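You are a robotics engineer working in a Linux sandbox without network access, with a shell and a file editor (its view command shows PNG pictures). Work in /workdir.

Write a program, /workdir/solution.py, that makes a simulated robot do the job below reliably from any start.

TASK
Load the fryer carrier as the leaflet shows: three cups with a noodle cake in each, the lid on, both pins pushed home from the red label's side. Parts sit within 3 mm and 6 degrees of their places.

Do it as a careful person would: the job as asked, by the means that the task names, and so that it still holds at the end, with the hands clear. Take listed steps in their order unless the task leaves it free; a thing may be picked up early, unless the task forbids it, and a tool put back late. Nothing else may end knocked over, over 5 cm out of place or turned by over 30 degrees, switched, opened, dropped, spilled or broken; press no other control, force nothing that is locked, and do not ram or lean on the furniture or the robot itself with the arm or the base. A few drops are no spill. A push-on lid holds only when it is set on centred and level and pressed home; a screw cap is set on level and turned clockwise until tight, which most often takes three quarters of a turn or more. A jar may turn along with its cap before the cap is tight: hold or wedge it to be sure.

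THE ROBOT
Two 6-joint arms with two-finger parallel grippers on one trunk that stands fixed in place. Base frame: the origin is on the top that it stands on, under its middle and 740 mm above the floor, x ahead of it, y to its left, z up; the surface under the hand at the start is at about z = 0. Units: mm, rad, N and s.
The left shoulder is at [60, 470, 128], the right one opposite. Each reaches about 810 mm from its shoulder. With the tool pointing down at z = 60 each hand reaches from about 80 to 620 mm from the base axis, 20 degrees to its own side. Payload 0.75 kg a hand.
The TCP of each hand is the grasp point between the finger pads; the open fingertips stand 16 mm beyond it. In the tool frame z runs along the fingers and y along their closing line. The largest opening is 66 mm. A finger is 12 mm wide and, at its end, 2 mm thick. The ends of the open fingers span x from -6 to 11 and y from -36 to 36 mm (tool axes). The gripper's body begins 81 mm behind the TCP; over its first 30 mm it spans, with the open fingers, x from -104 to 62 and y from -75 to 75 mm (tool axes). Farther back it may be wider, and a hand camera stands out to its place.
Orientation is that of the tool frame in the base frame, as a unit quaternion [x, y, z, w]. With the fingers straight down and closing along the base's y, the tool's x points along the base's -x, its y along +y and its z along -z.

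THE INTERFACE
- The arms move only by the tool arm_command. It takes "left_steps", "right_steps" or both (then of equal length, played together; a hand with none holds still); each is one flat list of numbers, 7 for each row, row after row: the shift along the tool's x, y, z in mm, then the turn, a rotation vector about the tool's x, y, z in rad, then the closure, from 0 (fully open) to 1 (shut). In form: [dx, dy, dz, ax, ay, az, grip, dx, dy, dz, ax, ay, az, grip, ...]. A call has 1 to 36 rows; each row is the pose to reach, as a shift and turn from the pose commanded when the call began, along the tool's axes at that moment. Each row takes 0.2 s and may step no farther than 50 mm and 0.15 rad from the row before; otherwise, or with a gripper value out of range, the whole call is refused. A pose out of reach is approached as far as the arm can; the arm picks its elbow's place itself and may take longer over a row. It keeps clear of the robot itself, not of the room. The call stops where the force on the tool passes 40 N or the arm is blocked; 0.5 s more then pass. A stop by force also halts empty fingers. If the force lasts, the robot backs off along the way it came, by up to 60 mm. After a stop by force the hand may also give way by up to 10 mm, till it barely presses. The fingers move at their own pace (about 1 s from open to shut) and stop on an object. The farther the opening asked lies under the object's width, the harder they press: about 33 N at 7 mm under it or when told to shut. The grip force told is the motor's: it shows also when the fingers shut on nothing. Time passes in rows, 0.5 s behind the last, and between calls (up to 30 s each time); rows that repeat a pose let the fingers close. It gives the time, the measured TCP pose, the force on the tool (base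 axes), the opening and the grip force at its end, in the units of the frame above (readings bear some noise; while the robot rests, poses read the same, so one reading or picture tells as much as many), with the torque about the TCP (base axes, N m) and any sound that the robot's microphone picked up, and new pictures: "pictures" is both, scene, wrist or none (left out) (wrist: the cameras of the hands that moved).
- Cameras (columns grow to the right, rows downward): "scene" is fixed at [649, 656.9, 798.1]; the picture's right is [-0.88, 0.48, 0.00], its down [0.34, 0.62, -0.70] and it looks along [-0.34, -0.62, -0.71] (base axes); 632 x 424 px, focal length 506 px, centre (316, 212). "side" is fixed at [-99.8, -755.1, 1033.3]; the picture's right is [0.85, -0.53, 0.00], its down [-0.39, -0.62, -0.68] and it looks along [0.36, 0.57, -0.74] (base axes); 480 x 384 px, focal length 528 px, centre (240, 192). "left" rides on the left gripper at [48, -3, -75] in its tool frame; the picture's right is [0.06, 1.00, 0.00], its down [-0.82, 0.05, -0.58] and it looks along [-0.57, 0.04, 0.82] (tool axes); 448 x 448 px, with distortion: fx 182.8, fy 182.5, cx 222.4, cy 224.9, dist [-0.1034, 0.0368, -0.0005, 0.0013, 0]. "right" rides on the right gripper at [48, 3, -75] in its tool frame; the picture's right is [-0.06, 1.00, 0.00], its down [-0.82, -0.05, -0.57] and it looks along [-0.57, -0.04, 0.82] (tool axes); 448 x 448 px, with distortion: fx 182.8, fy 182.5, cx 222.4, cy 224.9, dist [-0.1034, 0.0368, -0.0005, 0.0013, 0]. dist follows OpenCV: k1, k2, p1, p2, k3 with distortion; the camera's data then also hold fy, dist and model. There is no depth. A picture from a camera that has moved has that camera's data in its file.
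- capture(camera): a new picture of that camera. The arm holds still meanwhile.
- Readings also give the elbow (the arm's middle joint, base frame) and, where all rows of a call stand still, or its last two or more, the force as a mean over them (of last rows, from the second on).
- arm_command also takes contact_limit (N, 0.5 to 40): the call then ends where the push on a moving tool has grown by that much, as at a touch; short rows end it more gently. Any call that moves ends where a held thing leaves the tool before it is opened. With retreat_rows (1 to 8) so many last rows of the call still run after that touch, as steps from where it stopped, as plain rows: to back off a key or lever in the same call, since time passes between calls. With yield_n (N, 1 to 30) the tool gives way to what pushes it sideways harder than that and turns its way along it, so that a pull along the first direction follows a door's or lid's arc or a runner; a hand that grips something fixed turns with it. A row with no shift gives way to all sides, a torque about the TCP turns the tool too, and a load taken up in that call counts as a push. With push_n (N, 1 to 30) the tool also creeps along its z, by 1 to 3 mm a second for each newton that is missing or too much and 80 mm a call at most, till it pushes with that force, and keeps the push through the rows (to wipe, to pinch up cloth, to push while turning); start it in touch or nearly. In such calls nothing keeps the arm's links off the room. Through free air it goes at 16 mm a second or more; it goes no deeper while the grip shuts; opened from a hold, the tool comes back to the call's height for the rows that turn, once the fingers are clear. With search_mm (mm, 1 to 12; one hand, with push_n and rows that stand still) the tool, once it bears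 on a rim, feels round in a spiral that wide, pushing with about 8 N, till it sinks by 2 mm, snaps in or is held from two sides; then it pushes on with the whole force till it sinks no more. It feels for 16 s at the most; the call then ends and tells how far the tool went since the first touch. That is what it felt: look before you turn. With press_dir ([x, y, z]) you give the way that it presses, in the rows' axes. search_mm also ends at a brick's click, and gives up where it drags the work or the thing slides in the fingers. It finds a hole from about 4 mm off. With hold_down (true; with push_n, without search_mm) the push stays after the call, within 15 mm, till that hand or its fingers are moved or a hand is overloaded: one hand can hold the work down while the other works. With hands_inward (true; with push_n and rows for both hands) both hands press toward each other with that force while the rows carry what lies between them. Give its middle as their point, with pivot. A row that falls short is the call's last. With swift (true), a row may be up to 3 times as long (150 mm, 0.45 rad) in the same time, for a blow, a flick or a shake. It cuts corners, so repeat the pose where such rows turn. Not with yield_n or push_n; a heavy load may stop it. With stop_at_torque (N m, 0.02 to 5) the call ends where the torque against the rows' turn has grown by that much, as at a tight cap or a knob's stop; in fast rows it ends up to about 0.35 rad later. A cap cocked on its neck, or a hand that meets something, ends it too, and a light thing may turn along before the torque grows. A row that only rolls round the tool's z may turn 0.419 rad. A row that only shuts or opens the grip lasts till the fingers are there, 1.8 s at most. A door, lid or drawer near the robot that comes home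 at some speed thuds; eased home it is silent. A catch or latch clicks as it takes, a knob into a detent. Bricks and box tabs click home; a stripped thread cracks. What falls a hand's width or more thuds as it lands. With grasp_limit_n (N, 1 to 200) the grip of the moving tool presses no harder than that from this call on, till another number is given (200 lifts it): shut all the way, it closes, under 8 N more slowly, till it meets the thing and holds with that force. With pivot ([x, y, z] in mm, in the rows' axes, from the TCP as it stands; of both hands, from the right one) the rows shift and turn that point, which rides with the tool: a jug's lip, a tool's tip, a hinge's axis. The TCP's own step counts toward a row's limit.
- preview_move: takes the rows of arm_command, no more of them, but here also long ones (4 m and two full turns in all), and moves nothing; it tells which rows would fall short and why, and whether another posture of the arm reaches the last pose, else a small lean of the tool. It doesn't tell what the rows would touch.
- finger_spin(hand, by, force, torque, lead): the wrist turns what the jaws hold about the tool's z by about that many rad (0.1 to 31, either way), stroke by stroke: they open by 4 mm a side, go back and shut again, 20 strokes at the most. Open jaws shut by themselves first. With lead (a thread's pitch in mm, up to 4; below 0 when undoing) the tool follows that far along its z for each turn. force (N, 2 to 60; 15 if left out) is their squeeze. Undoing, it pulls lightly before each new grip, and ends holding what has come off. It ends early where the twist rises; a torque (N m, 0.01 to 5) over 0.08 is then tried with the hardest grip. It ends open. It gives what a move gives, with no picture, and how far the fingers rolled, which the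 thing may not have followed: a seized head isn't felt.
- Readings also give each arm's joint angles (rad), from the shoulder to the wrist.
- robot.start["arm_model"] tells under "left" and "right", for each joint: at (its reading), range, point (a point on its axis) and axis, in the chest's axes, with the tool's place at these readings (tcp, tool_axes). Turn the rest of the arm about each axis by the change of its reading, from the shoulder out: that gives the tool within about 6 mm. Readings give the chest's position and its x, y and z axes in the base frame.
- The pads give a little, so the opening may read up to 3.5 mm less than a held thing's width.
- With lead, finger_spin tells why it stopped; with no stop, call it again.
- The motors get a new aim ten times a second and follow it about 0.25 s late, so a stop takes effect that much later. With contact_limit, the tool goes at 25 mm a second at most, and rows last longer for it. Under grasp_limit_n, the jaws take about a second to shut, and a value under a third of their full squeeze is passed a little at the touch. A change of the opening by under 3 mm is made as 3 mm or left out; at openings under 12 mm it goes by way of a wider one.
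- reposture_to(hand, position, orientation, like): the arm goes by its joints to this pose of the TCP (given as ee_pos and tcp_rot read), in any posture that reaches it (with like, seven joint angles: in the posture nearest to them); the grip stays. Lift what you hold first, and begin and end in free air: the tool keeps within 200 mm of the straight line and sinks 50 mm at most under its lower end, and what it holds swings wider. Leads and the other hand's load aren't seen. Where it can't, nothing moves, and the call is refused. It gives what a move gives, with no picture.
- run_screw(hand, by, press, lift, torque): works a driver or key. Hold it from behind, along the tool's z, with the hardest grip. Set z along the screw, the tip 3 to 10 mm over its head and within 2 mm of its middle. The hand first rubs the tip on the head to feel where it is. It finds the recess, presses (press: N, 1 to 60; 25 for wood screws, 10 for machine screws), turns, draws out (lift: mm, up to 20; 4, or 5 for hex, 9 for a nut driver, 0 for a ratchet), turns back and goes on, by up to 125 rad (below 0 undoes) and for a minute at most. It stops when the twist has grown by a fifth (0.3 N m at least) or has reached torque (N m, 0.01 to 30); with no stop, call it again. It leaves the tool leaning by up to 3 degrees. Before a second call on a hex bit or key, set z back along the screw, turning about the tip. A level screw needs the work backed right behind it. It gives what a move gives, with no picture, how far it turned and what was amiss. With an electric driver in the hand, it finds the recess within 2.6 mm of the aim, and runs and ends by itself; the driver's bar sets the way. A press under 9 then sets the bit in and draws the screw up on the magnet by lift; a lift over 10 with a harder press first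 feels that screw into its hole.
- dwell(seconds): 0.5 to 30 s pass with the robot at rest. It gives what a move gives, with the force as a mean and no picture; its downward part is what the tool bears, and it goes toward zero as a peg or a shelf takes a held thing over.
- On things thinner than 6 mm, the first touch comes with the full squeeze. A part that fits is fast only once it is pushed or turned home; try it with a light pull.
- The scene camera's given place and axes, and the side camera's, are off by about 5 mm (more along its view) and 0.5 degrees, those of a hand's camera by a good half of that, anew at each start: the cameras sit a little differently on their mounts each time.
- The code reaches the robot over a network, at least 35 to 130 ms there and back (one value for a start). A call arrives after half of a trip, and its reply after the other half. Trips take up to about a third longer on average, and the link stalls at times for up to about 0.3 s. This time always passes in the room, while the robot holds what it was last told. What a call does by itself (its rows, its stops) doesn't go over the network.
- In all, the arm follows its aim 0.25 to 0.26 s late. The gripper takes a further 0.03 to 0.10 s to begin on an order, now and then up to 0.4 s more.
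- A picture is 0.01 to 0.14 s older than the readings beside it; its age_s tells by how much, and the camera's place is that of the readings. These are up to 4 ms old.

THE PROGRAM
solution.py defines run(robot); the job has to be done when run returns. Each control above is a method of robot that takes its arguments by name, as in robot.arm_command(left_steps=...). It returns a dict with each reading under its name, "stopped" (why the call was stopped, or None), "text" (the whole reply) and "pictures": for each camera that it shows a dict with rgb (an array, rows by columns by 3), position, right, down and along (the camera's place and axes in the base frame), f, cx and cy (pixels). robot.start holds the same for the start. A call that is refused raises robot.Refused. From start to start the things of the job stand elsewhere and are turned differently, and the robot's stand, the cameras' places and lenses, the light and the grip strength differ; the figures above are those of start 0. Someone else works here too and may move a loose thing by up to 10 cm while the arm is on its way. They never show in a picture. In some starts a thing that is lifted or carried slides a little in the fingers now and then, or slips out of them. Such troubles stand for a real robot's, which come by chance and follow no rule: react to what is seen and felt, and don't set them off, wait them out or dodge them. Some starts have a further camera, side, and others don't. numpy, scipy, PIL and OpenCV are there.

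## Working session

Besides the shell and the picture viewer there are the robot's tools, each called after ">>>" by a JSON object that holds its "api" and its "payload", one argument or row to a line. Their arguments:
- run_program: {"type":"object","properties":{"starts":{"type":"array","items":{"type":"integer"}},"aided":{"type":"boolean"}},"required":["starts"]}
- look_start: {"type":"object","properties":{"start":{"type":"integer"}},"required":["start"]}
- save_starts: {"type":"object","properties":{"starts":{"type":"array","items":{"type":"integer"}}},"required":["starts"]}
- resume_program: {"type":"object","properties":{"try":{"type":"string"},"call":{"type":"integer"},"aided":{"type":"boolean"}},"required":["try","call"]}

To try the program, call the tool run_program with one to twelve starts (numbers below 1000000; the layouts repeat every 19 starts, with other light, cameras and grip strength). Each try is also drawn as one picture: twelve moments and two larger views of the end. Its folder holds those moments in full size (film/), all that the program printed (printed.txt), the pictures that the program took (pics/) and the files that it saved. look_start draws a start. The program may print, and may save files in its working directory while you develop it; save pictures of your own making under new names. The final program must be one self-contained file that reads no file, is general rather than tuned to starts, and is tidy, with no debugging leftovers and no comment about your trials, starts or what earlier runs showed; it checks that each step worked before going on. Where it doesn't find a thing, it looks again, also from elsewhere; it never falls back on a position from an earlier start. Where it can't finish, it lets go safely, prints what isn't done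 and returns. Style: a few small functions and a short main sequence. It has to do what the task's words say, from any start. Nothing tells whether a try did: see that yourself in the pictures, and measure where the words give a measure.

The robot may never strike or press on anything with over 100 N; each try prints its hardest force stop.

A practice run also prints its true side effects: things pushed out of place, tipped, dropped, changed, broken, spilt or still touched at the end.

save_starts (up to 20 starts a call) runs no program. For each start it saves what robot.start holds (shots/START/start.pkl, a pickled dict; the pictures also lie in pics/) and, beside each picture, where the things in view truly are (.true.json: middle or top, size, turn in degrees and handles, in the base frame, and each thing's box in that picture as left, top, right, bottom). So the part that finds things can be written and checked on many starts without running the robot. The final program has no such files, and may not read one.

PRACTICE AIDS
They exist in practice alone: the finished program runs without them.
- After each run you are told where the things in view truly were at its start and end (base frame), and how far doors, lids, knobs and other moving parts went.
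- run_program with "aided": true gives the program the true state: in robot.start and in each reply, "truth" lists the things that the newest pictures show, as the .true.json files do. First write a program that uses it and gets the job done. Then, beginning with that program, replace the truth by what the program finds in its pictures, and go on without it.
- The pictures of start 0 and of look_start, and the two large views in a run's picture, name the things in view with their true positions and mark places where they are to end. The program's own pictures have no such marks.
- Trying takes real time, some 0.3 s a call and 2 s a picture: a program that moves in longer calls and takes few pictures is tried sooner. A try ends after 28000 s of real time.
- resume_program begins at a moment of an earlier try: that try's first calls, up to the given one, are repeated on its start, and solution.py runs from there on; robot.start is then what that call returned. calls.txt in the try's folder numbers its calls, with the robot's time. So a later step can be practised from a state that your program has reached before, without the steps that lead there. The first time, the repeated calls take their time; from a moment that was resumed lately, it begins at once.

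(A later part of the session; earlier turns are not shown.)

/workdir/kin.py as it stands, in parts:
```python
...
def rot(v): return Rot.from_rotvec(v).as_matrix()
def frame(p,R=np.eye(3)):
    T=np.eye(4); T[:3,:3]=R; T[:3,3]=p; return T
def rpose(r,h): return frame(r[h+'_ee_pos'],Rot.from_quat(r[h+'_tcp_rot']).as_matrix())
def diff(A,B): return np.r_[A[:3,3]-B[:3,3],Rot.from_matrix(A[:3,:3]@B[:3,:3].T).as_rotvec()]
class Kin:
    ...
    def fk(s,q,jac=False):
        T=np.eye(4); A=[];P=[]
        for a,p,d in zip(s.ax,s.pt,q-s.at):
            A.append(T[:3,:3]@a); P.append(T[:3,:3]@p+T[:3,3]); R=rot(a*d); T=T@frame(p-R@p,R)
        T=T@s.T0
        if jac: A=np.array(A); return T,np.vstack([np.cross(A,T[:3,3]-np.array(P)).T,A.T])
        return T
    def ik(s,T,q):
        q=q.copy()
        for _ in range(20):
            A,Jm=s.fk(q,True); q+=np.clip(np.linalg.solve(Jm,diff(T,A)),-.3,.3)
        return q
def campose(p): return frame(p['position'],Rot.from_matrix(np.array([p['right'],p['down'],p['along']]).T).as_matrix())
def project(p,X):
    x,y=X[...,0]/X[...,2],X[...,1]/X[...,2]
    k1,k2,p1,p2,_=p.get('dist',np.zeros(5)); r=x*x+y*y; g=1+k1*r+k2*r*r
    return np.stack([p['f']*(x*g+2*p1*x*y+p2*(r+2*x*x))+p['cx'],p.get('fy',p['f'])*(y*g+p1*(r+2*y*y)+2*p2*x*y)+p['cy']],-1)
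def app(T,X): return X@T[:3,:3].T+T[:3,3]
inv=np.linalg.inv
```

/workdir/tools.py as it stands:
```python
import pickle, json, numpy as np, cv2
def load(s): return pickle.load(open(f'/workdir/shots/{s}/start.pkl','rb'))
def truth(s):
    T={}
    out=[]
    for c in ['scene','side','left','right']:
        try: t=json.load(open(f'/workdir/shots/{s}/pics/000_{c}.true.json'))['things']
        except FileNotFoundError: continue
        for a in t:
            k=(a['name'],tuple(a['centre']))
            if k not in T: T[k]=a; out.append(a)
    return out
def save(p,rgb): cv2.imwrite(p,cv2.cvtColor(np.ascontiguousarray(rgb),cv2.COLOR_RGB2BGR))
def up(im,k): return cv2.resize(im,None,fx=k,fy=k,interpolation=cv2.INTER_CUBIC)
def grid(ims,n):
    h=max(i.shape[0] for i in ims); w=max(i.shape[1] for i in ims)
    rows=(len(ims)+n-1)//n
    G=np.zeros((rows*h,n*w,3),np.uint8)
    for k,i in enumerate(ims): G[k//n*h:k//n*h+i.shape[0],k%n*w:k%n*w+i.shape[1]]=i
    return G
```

```bash
cd /workdir; cat > a2.py <<'E'
from kin import *
from scipy.optimize import least_squares
np.set_printoptions(precision=1,suppress=True,linewidth=200)
L=pickle.load(open('runs/003_start0/log.pkl','rb'))
P=[(h,r['pictures'][h],r) for h,_,r in L[1:] if r['pictures']]
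# carrier frame: x toward the handle, y along row (base frame here)
names='pw pz dl dw dz post bx by bz r0x r0z r1x r1z hx hz x0 pw2'.split()
g0=np.array([40,8,105,40,24,112,75,35,20,125,50,190,80,-8,70,288,40.])
def pts(g):
    pw,pz,dl,dw,dz,post,bx,by,bz,r0x,r0z,r1x,r1z,hx,hz,x0,pw2=g
    d=dict(pnl=(-pw,-130,pz),pnr=(-pw,130,pz),pfl=(pw,-130,pz),pfr=(pw,130,pz),dnl=(-dw,-dl,dz),dnr=(-dw,dl,dz),dfl=(dw,-dl,dz),dfr=(dw,dl,dz),
      bl=(bx,-by,bz),br=(bx,by,bz),r0=(r0x,0,r0z),r1=(r1x,0,r1z),tl=(0,-post,86),tr=(0,post,86),hr=(hx,post,hz),hl=(hx,-post,hz))
    return {k:np.array(v)+[x0,50,0] for k,v in d.items()}
O={1:((896,0),dict(pnl=(1090,208),pnr=(1564,206),pfl=(1129,353),pfr=(1526,347),dfl=(1163,358),dfr=(1497,355),dnl=(1124,205),dnr=(1531,203),bl=(1275,397),br=(1393,396),r0=(1333,467),r1=(1335,573),tl=(1078,326),tr=(1582,319))),
2:((0,600),dict(pnl=(88,675),pnr=(753,681),pfl=(188,905),pfr=(676,897),dnl=(133,667),dnr=(713,672),dfl=(221,911),dfr=(644,903),bl=(363,960),br=(510,959),r0=(438,1046),r1=(441,1180))),
3:((896,600),dict(pnl=(1081,927),pnr=(1592,917),dnl=(1117,936),dnr=(1549,930),bl=(1277,1100),br=(1403,1097),r0=(1342,1166))),
4:((0,1200),dict(pnr=(479,1520),pfr=(477,1655),dnr=(425,1535),tr=(447,1689),hr=(446,1654),br=(334,1706))),
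5:((896,1200),dict(pnr=(1392,1439),pfr=(1384,1574),dnr=(1330,1459),hr=(1353,1603),br=(1242,1625),r0=(1200,1686))),
0:((0,0),dict(pnl=(245,267),pnr=(620,263),bl=(387,411),br=(485,409),r0=(436,470),r1=(438,557),hl=(245,348),hr=(619,343),tr=(626,362))),
6:((0,0),dict(pnr=(345,281),pfr=(512,276),dnr=(346,341),dfr=(514,335),tr=(430,362))),
7:((896,0),dict(pnr=(1258,411),pfr=(1399,408),dnr=(1262,465),dfr=(1400,461),br=(1438,524))),
8:((0,600),dict(pnr=(476,799),pfr=(471,968),dnr=(417,797),dfr=(425,984),tr=(443,944),br=(320,1020),r0=(271,1119)))}
def res(x):
    g=x[:len(g0)]; X=pts(g); out=[(g-g0)/100]
    for k,(i,(off,d)) in enumerate(O.items()):
        e=x[len(g0)+6*k:][:6]; p=P[i][1]; C=campose(p); C=frame(C[:3,3]+e[:3],rot(np.radians(e[3:]))@C[:3,:3])
        for n,uv in d.items(): out.append(project(p,app(inv(C),X[n]))-((np.array(uv)-off+.5)/2-.5))
        out.append(e/[20,20,20,10,10,10])
    return np.concatenate(out)
s=least_squares(res,np.r_[g0,np.zeros(6*len(O))],loss='soft_l1')
print(dict(zip(names,s.x.round(1).tolist())),np.sqrt(np.mean(s.fun**2)))
for k,i in enumerate(O): print(i,s.x[len(g0)+6*k:][:6])
E
python3 a2.py
```

```text
{'pw': 41.0, 'pz': 10.1, 'dl': 103.3, 'dw': 40.8, 'dz': 26.2, 'post': 109.4, 'bx': 72.3, 'by': 40.3, 'bz': 17.8, 'r0x': 120.9, 'r0z': 35.1, 'r1x': 189.3, 'r1z': 76.4, 'hx': -8.0, 'hz': 74.9, 'x0': 284.6, 'pw2': 40.0} 0.7172376325834563
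1 [-1.  -0.1  4.4  2.3 -1.2 -3.4]
2 [-3.4  1.2  2.8  2.1 -1.4 -3.6]
3 [-0.3  2.5  6.2  1.4 -0.8 -4.1]
4 [-0.9 -4.5 10.   3.6 -0.4 -4.1]
5 [ 0.5 -5.5 15.1  3.8  0.1 -3.8]
0 [-1.9  3.8  3.   1.5 -1.8 -3.5]
6 [ -1.5 -12.2   8.7   5.   -2.3  -4.4]
7 [ 7.6  2.9  1.6  0.1  0.2 -5. ]
8 [ 1.5 -4.7  4.8  4.4 -0.1 -4.9]
```

```bash
cd /workdir; cat > vis.py <<'E'
import cv2
from kin import *
def line(a,b,step=3.):
    a,b=np.array(a,float),np.array(b,float); L=np.linalg.norm(b-a); n=max(1,int(round(L/step))) if step>0 else int(-step)
    t=(np.arange(n)+.5)/n
    return np.c_[a+t[:,None]*(b-a),np.tile((b-a)/L,(n,1))]
def ring(x,y,z,r,n=48):
    a=np.arange(n)*2*np.pi/n; c,s=np.cos(a),np.sin(a)
    return np.c_[x+r*c,y+r*s,z+0*a,-s,c,0*a]
def rect(x0,x1,y0,y1,z,nx,ny):
    return np.vstack([line((x0,y0,z),(x1,y0,z),-nx),line((x0,y1,z),(x1,y1,z),-nx),line((x0,y0,z),(x0,y1,z),-ny),line((x1,y0,z),(x1,y1,z),-ny)])
def sil(a,b,r,eye,n):
    a,b=np.array(a,float),np.array(b,float); u=(b-a)/np.linalg.norm(b-a); e=eye-a; e=e-u*(e@u); d=np.linalg.norm(e); e/=d
    c=min(r/d,.99); s=np.sqrt(1-c*c); w=np.cross(u,e)
    return np.vstack([line(a+r*(c*e+k*s*w),b+r*(c*e+k*s*w),-n) for k in (-1,1)])
def hidden(X,eye,boxes):
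    D=eye-X; D=np.where(np.abs(D)<1e-9,1e-9,D); H=np.zeros(len(X),bool)
    for lo,hi in boxes:
        a,b=(np.array(lo)+.15-X)/D,(np.array(hi)-.15-X)/D
        t0,t1=np.minimum(a,b).max(1),np.maximum(a,b).min(1)
        H|=(t1>np.maximum(t0,0))&(t0<1)
    return H
def lab(rgb):
    return cv2.cvtColor(rgb.astype(np.float32)/255,cv2.COLOR_RGB2Lab)*np.float32([1,2,1.2])
def fingers(rgb):
    g=cv2.GaussianBlur(rgb.max(2),(0,0),1.); 
    m=cv2.morphologyEx((g<62).astype(np.uint8),cv2.MORPH_OPEN,np.ones((5,5),np.uint8)); m[:170]=0
    n,l=cv2.connectedComponents(m); keep=np.unique(l[330:]); m=np.isin(l,keep[keep>0]).astype(np.uint8)
    return cv2.dilate(m,np.ones((9,9),np.uint8))>0
def prep(p):
    if 'gx' not in p:
        im=cv2.GaussianBlur(lab(p['rgb']),(0,0),.6)
        p['gx']=cv2.Sobel(im,cv2.CV_32F,1,0,scale=1/8); p['gy']=cv2.Sobel(im,cv2.CV_32F,0,1,scale=1/8)
        p['mask']=fingers(p['rgb']) if 'dist' in p else np.zeros(im.shape[:2],bool)
def normals(p,T,E):
    X=app(T,E[:,:3]); uv=project(p,X); t=project(p,X+.1*E[:,3:6]@T[:3,:3].T)-uv; l=np.linalg.norm(t,axis=1); t/=l[:,None]+1e-9
    h,w=p['rgb'].shape[:2]
    ok=(X[:,2]>15)&(np.hypot(X[:,0],X[:,1])<1.9*X[:,2])&(uv[:,0]>3)&(uv[:,0]<w-4)&(uv[:,1]>3)&(uv[:,1]<h-4)
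    ii=np.clip(np.round(uv).astype(int),0,[w-1,h-1]); ok&=~p['mask'][ii[:,1],ii[:,0]]
    return X,uv,np.c_[-t[:,1],t[:,0]],ok
def profile(p,uv,n,R):
    s=np.arange(-R,R+.01,.5); g=0
    for k in (-1,0,1):
        Q=(uv[:,None]+s[None,:,None]*n[:,None]+k*1.2*np.c_[n[:,1],-n[:,0]][:,None]).astype(np.float32)
        gx=cv2.remap(p['gx'],Q[...,0],Q[...,1],cv2.INTER_CUBIC); gy=cv2.remap(p['gy'],Q[...,0],Q[...,1],cv2.INTER_CUBIC)
        g=g+(gx*n[:,None,:1]+gy*n[:,None,1:])/3
    m=np.linalg.norm(g,axis=2); a,b,c=m[:,:-2],m[:,1:-1],m[:,2:]
    pk=(b>a)&(b>=c); off=s[1:-1]+.25*(a-c)/np.minimum(a-2*b+c,-1e-6)*pk
    return off,pk*b**2/(b**2+2.**2)*(b>.6)
def assign(off,w,d,sig):
    k=w*np.exp(-.5*((off-d[:,None])/sig)**2); S=k.sum(1)
    return (k*off).sum(1)/(S+1e-9),S/(S+.25)
def jac(p,X,n):
    # camera-frame twist of the object (mm, rad about camera)
    G=np.stack([((project(p,X+.05*e)-project(p,X-.05*e))*n).sum(1)/.1 for e in np.eye(3)],1)
    return np.c_[G,np.cross(X,G)]
def twist(d): return frame(d[:3],rot(d[3:]))
def refine(p,T,model,sigs=(3,2,1.5,1,.7,.7),prior=(15,.1)):
    prep(p)
    for sig in sigs:
        E,ok=model(inv(T)[:3,3]); E=E[ok]; X,uv,n,ok=normals(p,T,E); X,uv,n=X[ok],uv[ok],n[ok]
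        off,w=profile(p,uv,n,int(3*sig+2)); Jm=jac(p,X,n); d=np.zeros(6)
        for _ in range(6):
            y,k=assign(off,w,Jm@d,sig); H=Jm.T@(Jm*k[:,None])/sig**2
            d=np.linalg.solve(H+np.diag([prior[0]**-2.]*3+[prior[1]**-2.]*3),Jm.T@(k*y)/sig**2)
        T=twist(d)@T
    return T,k.mean(),H
def draw(p,T,model,k=3,im=None,col=(255,0,0)):
    prep(p)
    if im is None: im=cv2.resize(p['rgb'],None,fx=k,fy=k,interpolation=cv2.INTER_CUBIC)
    E,ok=model(inv(T)[:3,3]); X,uv,n,o=normals(p,T,E)
    for u in uv[ok&o]: cv2.circle(im,tuple(int(v) for v in np.round((u+.5)*k-.5)),1,col,-1)
    return im
E
cat > a3.py <<'E'
from vis import *
from tools import *
np.set_printoptions(precision=1,suppress=True,linewidth=200)
G=dict(pw=41,pz=10,pb=7,dl=103,dz=26,wr=29,wp=66,post=110,px=8,py=8,cz=81,ch=2.5,by=40,bx=72,bz=18,r0x=121,r0z=35,r1x=189,r1z=76,rr=11,hz=74,hr=3.5,wy=9)
def carrier(g,eye):
    globals().update(g); E=[rect(-pw,pw,-130,130,pz,24,70)]
    E[0]=E[0][(np.abs(E[0][:,1])>103)]
    E+=[rect(-pw,pw,-dl,dl,dz,24,60)]+[ring(0,k*wp,dz,wr) for k in (-1,0,1)]
    B=[((-pw,-130,pb),(pw,130,pz)),((-pw,-dl,pz),(pw,dl,dz))]
    for s in (-1,1):
        y=s*post; E+=[rect(-px+ch,px-ch,y-py+ch,y+py-ch,86,4,4),rect(-px,px,y-py,y+py,cz,5,5)]
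        E+=[line((a*px,y+b*py,pz),(a*px,y+b*py,cz),-20) for a in (-1,1) for b in (-1,1)]
        B+=[((-px,y-py,pz),(px,y+py,cz)),((-px+ch,y-py+ch,pz),(px-ch,y+py-ch,86))]
        for a in (-1,1):
            r=ring(0,0,0,hr,12); E.append(r[:,[2,0,1,5,3,4]]+[a*px,y,hz,0,0,0])
        E+=[sil((pw,s*by,bz),(bx,s*by,bz),2,eye,8),sil((bx,s*by,bz),(r0x,s*wy,r0z),2,eye,12)]
    E.append(sil((r0x,0,r0z),(r1x,0,r1z),rr,eye,20))
    u=np.array([r1x-r0x,0,r1z-r0z],float); u/=np.linalg.norm(u); R=np.array([[0,1,0],np.cross(u,[0,1,0]),u])
    E=np.vstack(E); ok=~hidden(E[:,:3],eye,B)
    for c,s in (((r0x,0,r0z),-1),((r1x,0,r1z),1)):
        r=ring(0,0,0,rr,16); rad=r[:,:3]@R; r=np.c_[rad+c,r[:,3:]@R]; e=eye-r[:,:3]
        ok=np.r_[ok,((e@u*s>0)|((e*rad).sum(1)>0))&~hidden(r[:,:3],eye,B)]; E=np.vstack([E,r])
    return E,ok
def bundle(fn,G,views,sigs,fixed=()):
    keys=[k for k in G if k not in fixed]; G=dict(G); G0=dict(G)
    for sig in sigs:
        N=len(keys); H=np.zeros((N+6*len(views),)*2); b=np.zeros(len(H))
        for i,v in enumerate(views):
            p,T=v; eye=inv(T)[:3,3]; E,ok=fn(G,eye); X,uv,n,o=normals(p,T,E); ok=ok&o
            if ok.sum()<10: continue
            X,uv,n=X[ok],uv[ok],n[ok]; off,w=profile(p,uv,n,int(3*sig+2)); y,k=assign(off,w,np.zeros(len(X)),sig)
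            A=[((project(p,app(T,fn({**G,a:G[a]+.1},eye)[0][ok,:3]))-uv)*n).sum(1)/.1 for a in keys]
            A=np.c_[np.array(A).T,jac(p,X,n)]; ix=np.r_[:N,N+6*i:N+6*i+6]
            H[np.ix_(ix,ix)]+=A.T@(A*k[:,None]); b[ix]+=A.T@(k*y)
        pr=np.r_[[.3]*N,np.tile([.02]*3+[300]*3,len(views))]
        d=np.linalg.solve(H+np.diag(pr),b)
        for a,x in zip(keys,d): G[a]+=x
        for i,v in enumerate(views): v[1]=twist(d[N+6*i:][:6])@v[1]
    sd=np.sqrt(np.diag(inv(H+np.diag(pr))))
    print({k:(round(float(G[k]),1),round(float(s),2)) for k,s in zip(keys,sd)})
    return G
if __name__=='__main__':
    L=pickle.load(open('runs/003_start0/log.pkl','rb'))
    P=[r['pictures'][h] for h,_,r in L[1:] if r['pictures']]
    ER={1:[-1,-.1,4.4,2.3,-1.2,-3.4],2:[-3.4,1.2,2.8,2.1,-1.4,-3.6],3:[-.3,2.5,6.2,1.4,-.8,-4.1],4:[-.9,-4.5,10,3.6,-.4,-4.1],5:[.5,-5.5,15.1,3.8,.1,-3.8],0:[-1.9,3.8,3,1.5,-1.8,-3.5],6:[-1.5,-12.2,8.7,5,-2.3,-4.4],7:[7.6,2.9,1.6,.1,.2,-5],8:[1.5,-4.7,4.8,4.4,-.1,-4.9]}
    V=[]
    for i,e in ER.items():
        e=np.array(e); C=campose(P[i]); C=frame(C[:3,3]+e[:3],rot(np.radians(e[3:]))@C[:3,:3]); prep(P[i])
        V.append([P[i],inv(C)@frame([284.6,50,0])])
    G=bundle(carrier,G,V,[2]*5+[1.4]*10+[1]*15+[.7]*15,fixed=('pb',))
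    pickle.dump(G,open('gc.pkl','wb'))
    save('v/a.png',grid([draw(p,T,lambda e:carrier(G,e))[y:y+540] for (p,T),y in zip([V[k] for k in (1,4,6,8)],(50,300,350,200))],1))
E
python3 a3.py
```

```text
{'pw': (42.0, 0.05), 'pz': (14.2, 0.24), 'dl': (104.4, 0.13), 'dz': (29.6, 0.19), 'wr': (28.6, 0.05), 'wp': (68.2, 0.11), 'post': (112.2, 0.13), 'px': (7.9, 0.04), 'py': (7.8, 0.06), 'cz': (81.8, 0.2), 'ch': (2.8, 0.08), 'by': (40.1, 0.12), 'bx': (73.5, 0.5), 'bz': (19.6, 0.31), 'r0x': (116.4, 0.36), 'r0z': (44.6, 0.39), 'r1x': (183.3, 0.52), 'r1z': (82.3, 0.45), 'rr': (12.1, 0.09), 'hz': (74.1, 0.33), 'hr': (3.3, 0.18), 'wy': (12.0, 0.24)}
```

View /workdir/v/a.png

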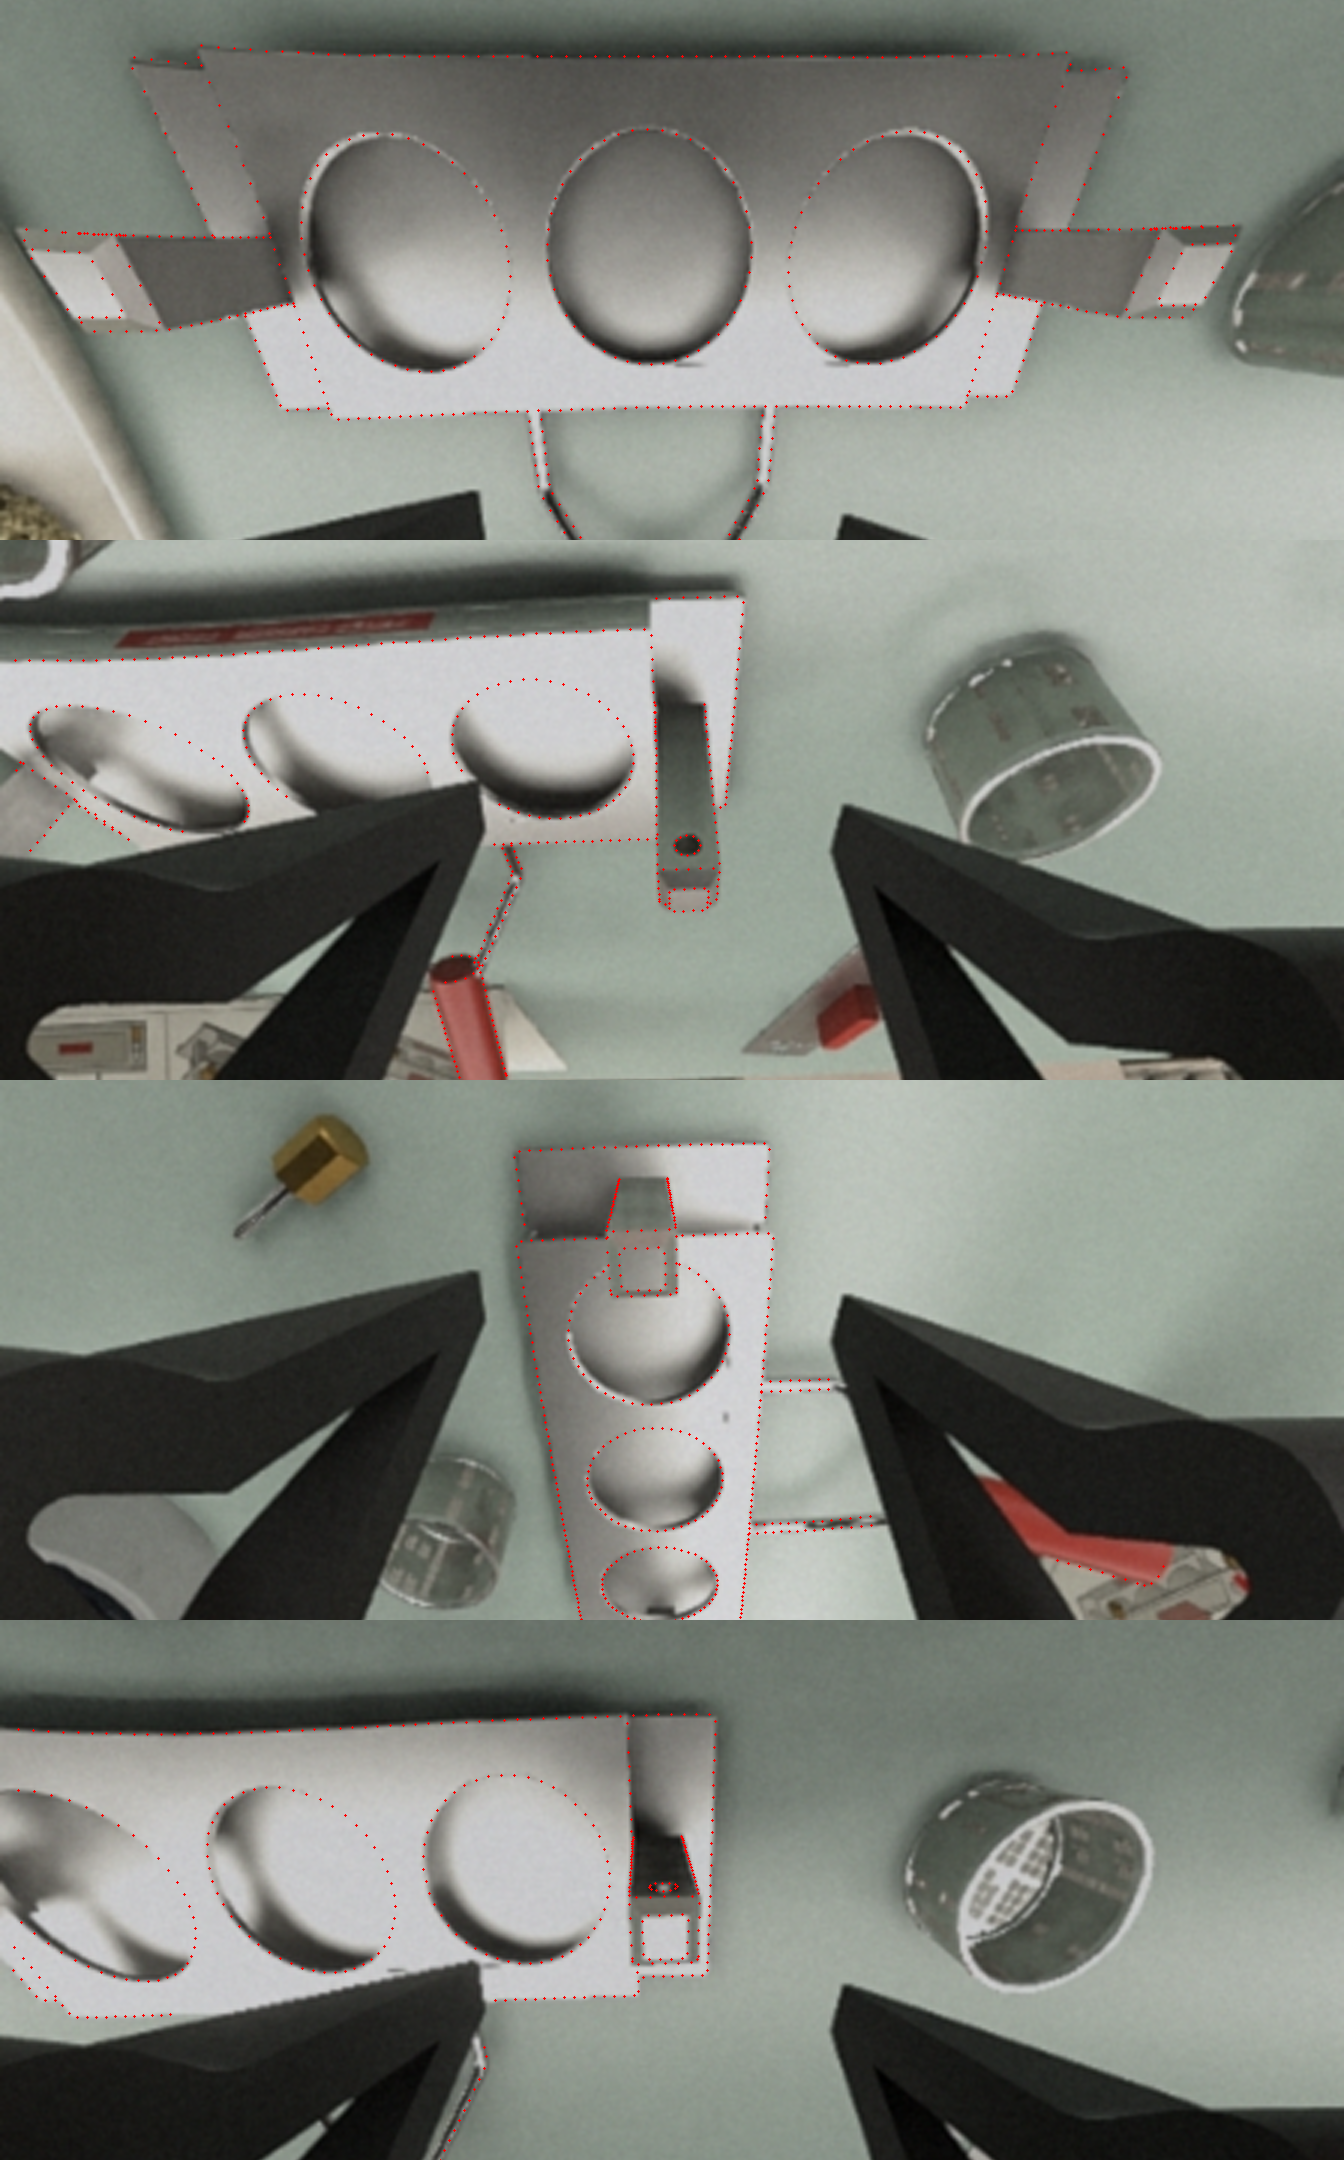

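```bash
cd /workdir; cat > ex2.py <<'E'
LOG=[]
def tool(yaw,tilt=0):
    return Rot.from_euler('z',yaw,degrees=True).as_matrix()@np.diag([-1.,1,-1])@Rot.from_euler('y',-tilt,degrees=True).as_matrix()
class B:
    def __init__(s,robot):
        s.robot=robot; s.r=robot.start; LOG.append(('start',None,s.r)); s.C={h:frame(s.r[h+'_ee_pos'],tool(0)) for h in('left','right')}; s.K={h:Kin(s.r,h) for h in s.C}
    def go(s,h,T,pics=None,grip=0,hold=1):
        D=inv(s.C[h])@T; d=D[:3,3]; w=Rot.from_matrix(D[:3,:3]).as_rotvec()
        n=int(max(2,np.ceil(np.linalg.norm(d)/25),np.ceil(np.linalg.norm(w)/.12)))
        rows=[[*(d*t),*(w*t),grip] for t in np.r_[np.arange(1,n+1)/n,[1]*hold]]
        s.r=s.robot.arm_command(**{h+'_steps':[float(x) for r in rows for x in r]},**({'pictures':pics} if pics else {}))
        s.C[h]=T; LOG.append((h,T,s.r))
        if s.r['stopped']: print(s.r['stopped'])
def run(robot):
    b=B(robot); rng=np.random.default_rng(1)
    tr=robot.start['truth']; c=[t for t in tr if t['name']=='fryer carrier'][0]
    a=np.radians(c['yaw']+90); c0=np.array(c['centre'][:2])-75*np.array([np.cos(a),np.sin(a)])
    b.go('right',frame([300,-470,250],tool(0)))
    for h,sg in (('left',1),('right',-1)):
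        K=b.K[h]; sh=np.array([60,470*sg])
        b.go(h,frame([*(c0+[0,60*sg]),170],tool(0)),'wrist')
        for i in range(12):
            p=c0+[rng.uniform(-50,50),sg*rng.uniform(0,150)]; v=p-sh; p=sh+v*min(1,555/np.linalg.norm(v))
            b.go(h,frame([*p,rng.uniform(125,200)],tool(rng.uniform(-90,30)*sg,rng.uniform(-8,15))),'wrist')
        p=c0+[10,70*sg]; v=p-sh; p=sh+v*min(1,530/np.linalg.norm(v)); T0=frame([*p,160],tool(0)); b.go(h,T0)
        q0=K.ik(T0,np.array(b.r[h+'_joint angles'])[J])
        if h=='left':
          for j in range(6):
            for k in (-1,1):
                q=q0.copy(); q[j]+=k*(.06 if j<3 else .12); b.go(h,K.fk(q)); b.go(h,T0,'wrist')
        for t in tr:
            if h=='left' and ('cup' in t['name'] or 'lid' in t['name'] or 'pin' in t['name']):
                p=np.array(t['centre'][:2]); v=p-sh
                if 150<np.linalg.norm(v)<570 and np.linalg.norm(p)>200:
                    b.go(h,frame([*p,220],tool(0))); b.go(h,frame([*p,120],tool(0)),'wrist'); b.go(h,frame([*p,220],tool(0)))
        for i in range(25):
            r=rng.uniform(220,570); a=-sg*rng.uniform(0,.9); 
            T=frame([*(sh+r*np.array([np.cos(a),np.sin(a)])),rng.uniform(130,220)],tool(rng.uniform(-60,60)))
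            if T[0,3]>430 and T[1,3]<200: continue
            b.go(h,T)
            for k in range(3):
                T=frame(T[:3,3]+rng.normal(0,7,3),rot(rng.normal(0,.01,3))@T[:3,:3]); b.go(h,T)
            if i<4: b.go(h,T); 
        b.go(h,frame([300,470*sg,250],tool(0)))
        for g in (.2,.4,.6,.8,.95,0): b.go(h,b.C[h],'wrist',grip=g,hold=3)
    pickle.dump(LOG,open('log.pkl','wb'))
E
cat kin.py ex2.py > solution.py
```

```text
(no output)
```

>>> {"api": "run_program", "payload": {
  "starts": [0,11,10],
  "aided": true
}}

```text
start 0: the program ran to its end; ended at 416 s after 250 calls; force stops 0; side effects: none; picture: runs/004_start0/film.png
truly, at the start (base frame, mm): fryer carrier middle [364.0, 50.0, 43.0], turned -90.0 degrees; perforated steel cup middle [294.0, 276.0, 23.0], turned -109.0 degrees; small noodle cake middle [247.0, -193.0, 22.0], turned -97.0 degrees; perforated steel cup middle [254.0, 415.0, 23.0], turned -97.0 degrees; small noodle cake middle [302.0, -275.0, 22.0], turned -57.0 degrees; perforated steel cup middle [194.0, 26.0, 23.0], turned -5.0 degrees; small noodle cake middle [376.0, -208.0, 22.0], turned -17.0 degrees; carrier lid middle [541.0, 280.0, 16.0], turned 165.0 degrees; brass locking pin middle [188.0, 247.0, 9.0], turned -64.0 degrees; brass locking pin middle [169.0, 172.0, 9.0], turned 120.0 degrees; white cake dish middle [307.0, -237.0, 8.0], turned -97.0 degrees; leaflet middle [610.0, -162.0, 133.0], turned -87.0 degrees
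truly, at the end (base frame, mm): fryer carrier middle [364.0, 50.0, 43.0], turned -90.0 degrees; perforated steel cup middle [294.0, 276.0, 23.0], turned -109.0 degrees; small noodle cake middle [247.0, -193.0, 22.0], turned -97.0 degrees; perforated steel cup middle [254.0, 415.0, 23.0], turned -97.0 degrees; small noodle cake middle [302.0, -275.0, 22.0], turned -57.0 degrees; perforated steel cup middle [194.0, 26.0, 23.0], turned -5.0 degrees; small noodle cake middle [376.0, -208.0, 22.0], turned -17.0 degrees; carrier lid middle [541.0, 280.0, 16.0], turned 165.0 degrees; brass locking pin middle [188.0, 247.0, 9.0], turned -64.0 degrees; brass locking pin middle [169.0, 172.0, 9.0], turned 120.0 degrees; white cake dish middle [307.0, -237.0, 8.0], turned -97.0 degrees; leaflet middle [610.0, -162.0, 133.0], turned -87.0 degrees

start 11: the program ran to its end; ended at 389 s after 247 calls; force stops 0; side effects: none; picture: runs/004_start11/film.png
truly, at the start (base frame, mm): fryer carrier middle [357.0, 69.0, 43.0], turned -99.0 degrees; perforated steel cup middle [168.0, 162.0, 23.0], turned -121.0 degrees; small noodle cake middle [241.0, -219.0, 22.0], turned -93.0 degrees; perforated steel cup middle [165.0, 331.0, 23.0], turned 6.0 degrees; small noodle cake middle [302.0, -297.0, 22.0], turned -53.0 degrees; perforated steel cup middle [267.0, 291.0, 23.0], turned -75.0 degrees; small noodle cake middle [371.0, -226.0, 22.0], turned -13.0 degrees; carrier lid middle [501.0, 278.0, 16.0], turned -3.0 degrees; brass locking pin middle [41.0, 182.0, 9.0], turned -148.0 degrees; brass locking pin middle [163.0, 19.0, 9.0], turned -37.0 degrees; white cake dish middle [304.0, -259.0, 8.0], turned -93.0 degrees; leaflet middle [621.0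, -194.0, 133.0], turned -91.0 degrees
truly, at the end (base frame, mm): fryer carrier middle [237.0, -57.0, 43.0], turned -135.0 degrees; perforated steel cup middle [168.0, 162.0, 23.0], turned -121.0 degrees; small noodle cake middle [241.0, -219.0, 22.0], turned -93.0 degrees; perforated steel cup middle [165.0, 331.0, 23.0], turned 6.0 degrees; small noodle cake middle [302.0, -297.0, 22.0], turned -53.0 degrees; perforated steel cup middle [267.0, 291.0, 23.0], turned -75.0 degrees; small noodle cake middle [371.0, -226.0, 22.0], turned -13.0 degrees; carrier lid middle [501.0, 278.0, 16.0], turned -3.0 degrees; brass locking pin middle [41.0, 182.0, 9.0], turned -148.0 degrees; brass locking pin middle [147.0, 31.0, 9.0], turned -45.0 degrees; white cake dish middle [304.0, -259.0, 8.0], turned -93.0 degrees

start 10: the program ran to its end; ended at 420 s after 250 calls; force stops 0; side effects: none; picture: runs/004_start10/film.png
truly, at the start (base frame, mm): fryer carrier middle [350.0, 48.0, 43.0], turned -88.0 degrees; perforated steel cup middle [425.0, 314.0, 23.0], turned -74.0 degrees; small noodle cake middle [246.0, -173.0, 22.0], turned -97.0 degrees; perforated steel cup middle [539.0, 281.0, 23.0], turned 0.0 degrees; small noodle cake middle [302.0, -255.0, 22.0], turned -57.0 degrees; perforated steel cup middle [331.0, 247.0, 23.0], turned -12.0 degrees; small noodle cake middle [375.0, -189.0, 22.0], turned -17.0 degrees; carrier lid middle [242.0, 452.0, 16.0], turned 47.0 degrees; brass locking pin middle [195.0, 228.0, 9.0], turned 100.0 degrees; brass locking pin middle [171.0, 84.0, 9.0], turned 137.0 degrees; white cake dish middle [306.0, -218.0, 8.0], turned -97.0 degrees; leaflet middle [598.0, -235.0, 133.0], turned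 -87.0 degrees
truly, at the end (base frame, mm): fryer carrier middle [350.0, 48.0, 43.0], turned -88.0 degrees; perforated steel cup middle [425.0, 314.0, 23.0], turned -74.0 degrees; small noodle cake middle [246.0, -173.0, 22.0], turned -97.0 degrees; perforated steel cup middle [539.0, 281.0, 23.0], turned 0.0 degrees; small noodle cake middle [302.0, -255.0, 22.0], turned -57.0 degrees; perforated steel cup middle [331.0, 247.0, 23.0], turned -12.0 degrees; small noodle cake middle [375.0, -189.0, 22.0], turned -17.0 degrees; carrier lid middle [242.0, 452.0, 16.0], turned 47.0 degrees; brass locking pin middle [195.0, 228.0, 9.0], turned 100.0 degrees; brass locking pin middle [171.0, 84.0, 9.0], turned 137.0 degrees; white cake dish middle [306.0, -218.0, 8.0], turned -97.0 degrees; leaflet middle [598.0, -235.0, 133.0], turned -87.0 degrees
```

```bash
cd /workdir; cat > a4.py <<'E'
from kin import *
np.set_printoptions(precision=1,suppress=True,linewidth=200)
L=pickle.load(open('runs/004_start11/log.pkl','rb'))
last=None
for i,(h,T,r) in enumerate(L):
    c=[(t['centre'],t['yaw']) for t in r['truth'] if 'fryer' in t['name']]
    if c and c!=last: print(i,h,c,[ (a[2][h+'_ee_pos']) for a in L[i-1:i+1]] if i else ''); last=c
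D=[]
for s in (0,11,10):
  L=pickle.load(open(f'runs/004_start{s}/log.pkl','rb')); st=L[0][2]
  for h in ('left','right'):
    K=Kin(st,h); qp=np.array(st[h+'_joint angles'])[J]; qcp=qp; rows=[]
    for hh,C,r in L[1:]:
        if hh!=h: continue
        q=np.array(r[h+'_joint angles'])[J]; qc=K.ik(C,q); T,Jm=K.fk(q,True)
        rows.append(np.r_[q,q-qp,qc-q,qc-qcp,Jm[2]]); qp=q; qcp=qc
    A=np.array(rows); D.append(A)
    for j in range(6):
        m=np.abs(A[:,6+j])>.006
        X=np.c_[np.ones(len(A)),np.sign(A[:,6+j]),A[:,24+j]/300,A[:,24+j]/300*np.sign(A[:,6+j]),np.abs(A[:,6+j])>.08,np.sign(A[:,6+j])*(np.abs(A[:,6+j])>.08)][m]; y=A[m,12+j]*1000
        if j not in(1,2): X=X[:,[0,1,4,5]]
        c=np.linalg.lstsq(X,y,rcond=None)[0]; print(s,h,j,m.sum(),c,'res',np.std(y-X@c).round(1))
pickle.dump(D,open('fr.pkl','wb'))
E
python3 a4.py
```

```text
0 start [([357.0, 69.0, 43.0], -99.0)] 
209 right [([292.0, -11.0, 43.0], -116.0)] [[388.5, 26.7, 92.5], [143.5, -61.2, 20.5]]
210 right [([287.0, -19.0, 43.0], -116.0)] [[143.5, -61.2, 20.5], [137.7, -70.6, 21.3]]
211 right [([287.0, -20.0, 43.0], -116.0)] [[137.7, -70.6, 21.3], [138.1, -71.3, 21.1]]
212 right [([288.0, -26.0, 43.0], -114.0)] [[138.1, -71.3, 21.1], [147.3, -86.5, 22.9]]
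225 right [([285.0, -38.0, 42.0], -119.0)] [[309.9, 66.5, 94.5], [323.2, -19.2, 28.7]]
226 right [([285.0, -40.0, 42.0], -119.0)] [[323.2, -19.2, 28.7], [323.6, -22.0, 29.4]]
227 right [([284.0, -40.0, 43.0], -119.0)] [[323.6, -22.0, 29.4], [325.8, -14.8, 43.4]]
229 right [([283.0, -39.0, 43.0], -119.0)] [[327.1, -15.3, 36.8], [303.9, -2.6, 34.1]]
231 right [([282.0, -39.0, 43.0], -119.0)] [[306.3, 3.2, 32.3], [303.9, -1.0, 29.9]]
232 right [([281.0, -36.0, 43.0], -118.0)] [[303.9, -1.0, 29.9], [304.7, 4.8, 29.4]]
237 right [([239.0, -57.0, 43.0], -134.0)] [[466.5, -29.0, 50.3], [302.4, -98.9, 65.2]]
238 right [([238.0, -57.0, 43.0], -134.0)] [[302.4, -98.9, 65.2], [302.1, -93.4, 64.6]]
241 right [([237.0, -57.0, 43.0], -135.0)] [[301.8, -91.8, 64.2], [191.9, -45.0, 98.1]]
0 left 0 95 [-31.8   2.4   4.2   4.4] res 54.0
0 left 1 99 [38.  64.3 -6.6 61.2  1.3  0.2] res 82.6
0 left 2 109 [-370.2 -396.2 -324.9 -410.6    4.8  -20.3] res 116.7
0 left 3 67 [-2.3  2.   1.4  0.2] res 3.8
0 left 4 109 [  3.3   0.5   8.2 -18.1] res 75.8
0 left 5 97 [-91.9   4.4  41.1  -4.1] res 100.1
0 right 0 62 [ 63.1  16.5 -14.2  -6.8] res 54.8
0 right 1 58 [-539.3  -33.  -253.   -39.7   54.8  -19.9] res 86.8
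0 right 2 76 [1685.7  762.9 1559.6  783.1  -66.6    4.9] res 98.4
0 right 3 50 [-1.4  0.1  3.4  2.7] res 6.3
0 right 4 69 [-5.6 -3.  18.2  2.7] res 41.5
0 right 5 66 [ 276.8   14.  -106.   -22.6] res 92.4
11 left 0 96 [-37.9   1.5   8.3   3.4] res 56.7
11 left 1 98 [ 13.5  67.3 -26.4  63.7   1.3  -5.3] res 74.0
11 left 2 105 [-411.8 -397.  -379.7 -416.4  -13.6  -33.8] res 114.7
11 left 3 59 [-2.2  2.   1.2  0.7] res 3.5
11 left 4 113 [  2.3  -0.7   3.1 -15.6] res 68.6
11 left 5 94 [-101.1   11.2   46.7  -14.1] res 101.2
11 right 0 53 [-295.4  -49.3   18.1  -98.4] res 311.9
11 right 1 63 [1237.4 1214.9 1121.7  640.4  371.3  -44.7] res 347.7
11 right 2 71 [-1932.  -1864.9 -2740.1 -2075.7   -50.7  -275. ] res 570.5
11 right 3 49 [ 3.7 -2.6 16.8 -7.4] res 31.9
11 right 4 73 [-25.7  50.4 -36.7 -97.2] res 237.7
11 right 5 58 [-502.6  239.7  262.7 -110.5] res 1006.9
10 left 0 92 [-35.7   4.    3.9   3. ] res 57.3
10 left 1 95 [ 37.8  49.3   4.2  33.9  13.2 -19.4] res 72.9
10 left 2 113 [-366.8 -399.4 -328.4 -413.9   -1.9  -21.5] res 104.7
10 left 3 62 [-3.2  2.5  5.  -0.4] res 4.7
10 left 4 109 [ 12.    2.1  -4.2 -12.9] res 64.5
10 left 5 95 [-95.2   8.2  42.4  -8.2] res 102.6
10 right 0 67 [ 1.8  1.6 -1.4 -0.2] res 3.2
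10 right 1 63 [ 9.8  8.2 13.7 -5.1 -2.9  0.7] res 5.6
10 right 2 69 [ 94.7  -3.4  95.4 -11.5  -0.   -1.8] res 4.8
10 right 3 44 [-1.   2.   1.  -0.1] res 2.9
10 right 4 71 [-12.    3.5  -0.2  -2.2] res 4.1
10 right 5 66 [ 3.3  2.4 -1.5  1.3] res 3.8
```

```bash
cd /workdir; cat > a4.py <<'E'
from kin import *
np.set_printoptions(precision=1,suppress=True,linewidth=200)
for s,h in ((11,'right'),(0,'left'),(0,'right'),(10,'left')):
  L=pickle.load(open(f'runs/004_start{s}/log.pkl','rb')); last=np.zeros(3); n=0
  for i,(hh,C,r) in enumerate(L):
    if hh!=h: continue
    e=diff(C,rpose(r,h))
    if np.linalg.norm(e[:3]-last)>35 and n<2:
        n+=1; print(s,h,i,C[:3,3],r[h+'_ee_pos'],r[h+'_joint angles'],L[i-1][2][h+'_joint angles'],r['time_s']-L[i-1][2]['time_s'],[l for l in r['text'].split('\n') if not l.startswith(('left_','right_','chest','time','truth'))])
    last=e[:3]
E
python3 a4.py
```

```text
11 right 173 [ 386.4 -173.3  214. ] [434.5, -46.1, 165.1] [0.846, 0.935, 0.0, 0.271, 0.002, 1.894, 0.501] [1.051, 0.684, 0.0, 0.92, -0.009, 1.531, 0.309] 1.8000000000000114 ['right hand out of reach, approached as far as the arm can: row 6 (row 6: the arm is stretched; short by 22.0 mm and 0.07 rad)', "right joints allow a turn about the tool's z of: [2.443, -3.491]"]
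11 right 178 [ 357.8 -240.3  168.8] [478.3, -106.2, 95.4] [0.714, 0.789, 0.0, 0.791, 0.005, 1.566, 0.136] [0.813, 0.969, 0.0, 0.223, -0.005, 1.883, 0.496] 1.599999999999966 ["right joints allow a turn about the tool's z of: [2.793, -3.142]"]
0 left 107 [303.3 452.5 154.5] [260.2, 428.0, 149.3] [0.201, -0.48, 0.0, 2.295, 0.007, 1.33, 0.463] [0.412, 0.679, 0.0, 0.721, -0.003, 1.787, -0.405] 3.5999999999999943 ["left joints allow a turn about the tool's z of: [3.491, -2.443]"]
0 right 176 [ 386.4 -173.3  214. ] [426.9, -163.0, 187.5] [0.698, 0.454, 0.0, 1.065, -0.002, 1.655, 1.194] [1.052, 0.569, 0.0, 1.052, -0.003, 1.552, 0.846] 2.400000000000034 ["right joints allow a turn about the tool's z of: [1.745, -4.189]"]
0 right 186 [ 292.2 -462.5  134. ] [392.5, -464.9, 115.8] [0.007, -0.005, 0.0, 1.962, 0.014, 1.203, -0.972] [0.578, 0.222, 0.0, 1.588, 0.023, 1.328, 0.824] 3.0 ["right joints allow a turn about the tool's z of: [4.014, -2.094]"]
10 left 107 [303.3 452.5 154.5] [258.5, 426.6, 147.0] [0.209, -0.483, 0.0, 2.306, 0.007, 1.323, 0.469] [0.417, 0.668, 0.0, 0.742, 0.0, 1.772, -0.4] 3.5999999999999943 ["left joints allow a turn about the tool's z of: [3.491, -2.443]"]
```

```bash
cd /workdir; cat > a4.py <<'E'
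from kin import *
np.set_printoptions(precision=1,suppress=True,linewidth=200)
L=pickle.load(open(f'runs/004_start0/log.pkl','rb')); h='left'
for i,(hh,C,r) in enumerate(L):
    if hh!=h or not 62<=i<=110: continue
    e=diff(C,rpose(r,h)); x=[l for l in r['text'].split('\n') if not l.startswith(('left_','right_','chest','time','truth','left joints'))]
    if x or i%4==0 or i>100: print(i,C[:3,3],e[:3],e[3:]*1000,r[h+'_joint angles'][3],x)
E
python3 a4.py
```

```text
64 [546.9 362.3 205.3] [ 1.6 -2.7 -1.8] [-1.4 -6.6  1.5] 0.89 []
68 [540.  340.7 167.6] [ 0.4 -1.4 -0. ] [ -3.2 -14.5  -2.5] 1.031 []
72 [304.6 418.3 152.6] [-0.2 -1.6 -2. ] [  5.  -24.5  -3.2] 2.15 []
76 [456.2 408.6 210.5] [-0.1 -2.2 -5.9] [6.8 3.1 0.6] 1.422 []
80 [479.9 308.9 170.1] [ 2.8 -3.8 -1.8] [ -1.7 -13.7   2.4] 1.346 []
84 [404.2 354.1 174.1] [-0.4 -0.7  3.6] [ -1.9 -29.2   4.5] 1.712 []
88 [292.9 304.8 181.7] [-2.1 -1.2 -0.1] [ -6.2 -12.6   1.1] 1.958 []
92 [278.7 446.5 161.2] [-0.6  0.3 -3. ] [  6.6 -15.8   3. ] 2.213 []
96 [572.6 308.8 124.7] [ 2.8 -2.7 -1.2] [ -1.4 -20.6   2.7] 0.88 []
100 [236.2 310.  203.9] [ 1.9 -2.3 -2.8] [ 0.1 -7.6 -2.5] 2.046 []
101 [234.6 303.9 210.9] [ 2.3 -2.2 -3.2] [ 1.6  0.2 -1.2] 2.016 []
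102 [236.5 298.4 215.6] [ 2.  -2.8 -3.5] [ 5.  -5.  -2.6] 1.977 []
103 [571.6 246.3 205.4] [23.3 -5.2 -2.5] [  -5.4   -6.3 -120.1] 0.276 ['left hand out of reach, approached as far as the arm can: row 15 (row 15: the arm is stretched; short by 23.0 mm and 0.122 rad)']
104 [572.5 244.2 215.4] [24.7 -7.5  7.5] [  -7.3   -6.6 -110.6] 0.274 ['left hand out of reach, approached as far as the arm can: row 1 (row 1: the arm is stretched; short by 4.0 mm and 0.0 rad)']
105 [570.4 254.3 211. ] [23.2 -6.2 23.9] [ -17.8  -38.5 -111.6] 0.543 []
106 [560.6 254.1 199.3] [22.6 -7.9 23.4] [ -17.4  -38.5 -112. ] 0.721 []
107 [303.3 452.5 154.5] [43.1 24.5  5.2] [   4.5   -5.7 -104.9] 2.295 []
108 [296.9 451.2 150.8] [43.1 24.9  4.7] [   2.    -4.7 -112.7] 2.313 []
109 [300.2 441.8 155.3] [47.3 22.2  6.1] [  -0.4   -2.  -106.9] 2.3 []
110 [284.2 443.6 147.6] [44.4 25.4  4.4] [   4.   -13.  -111.8] 2.349 []
```

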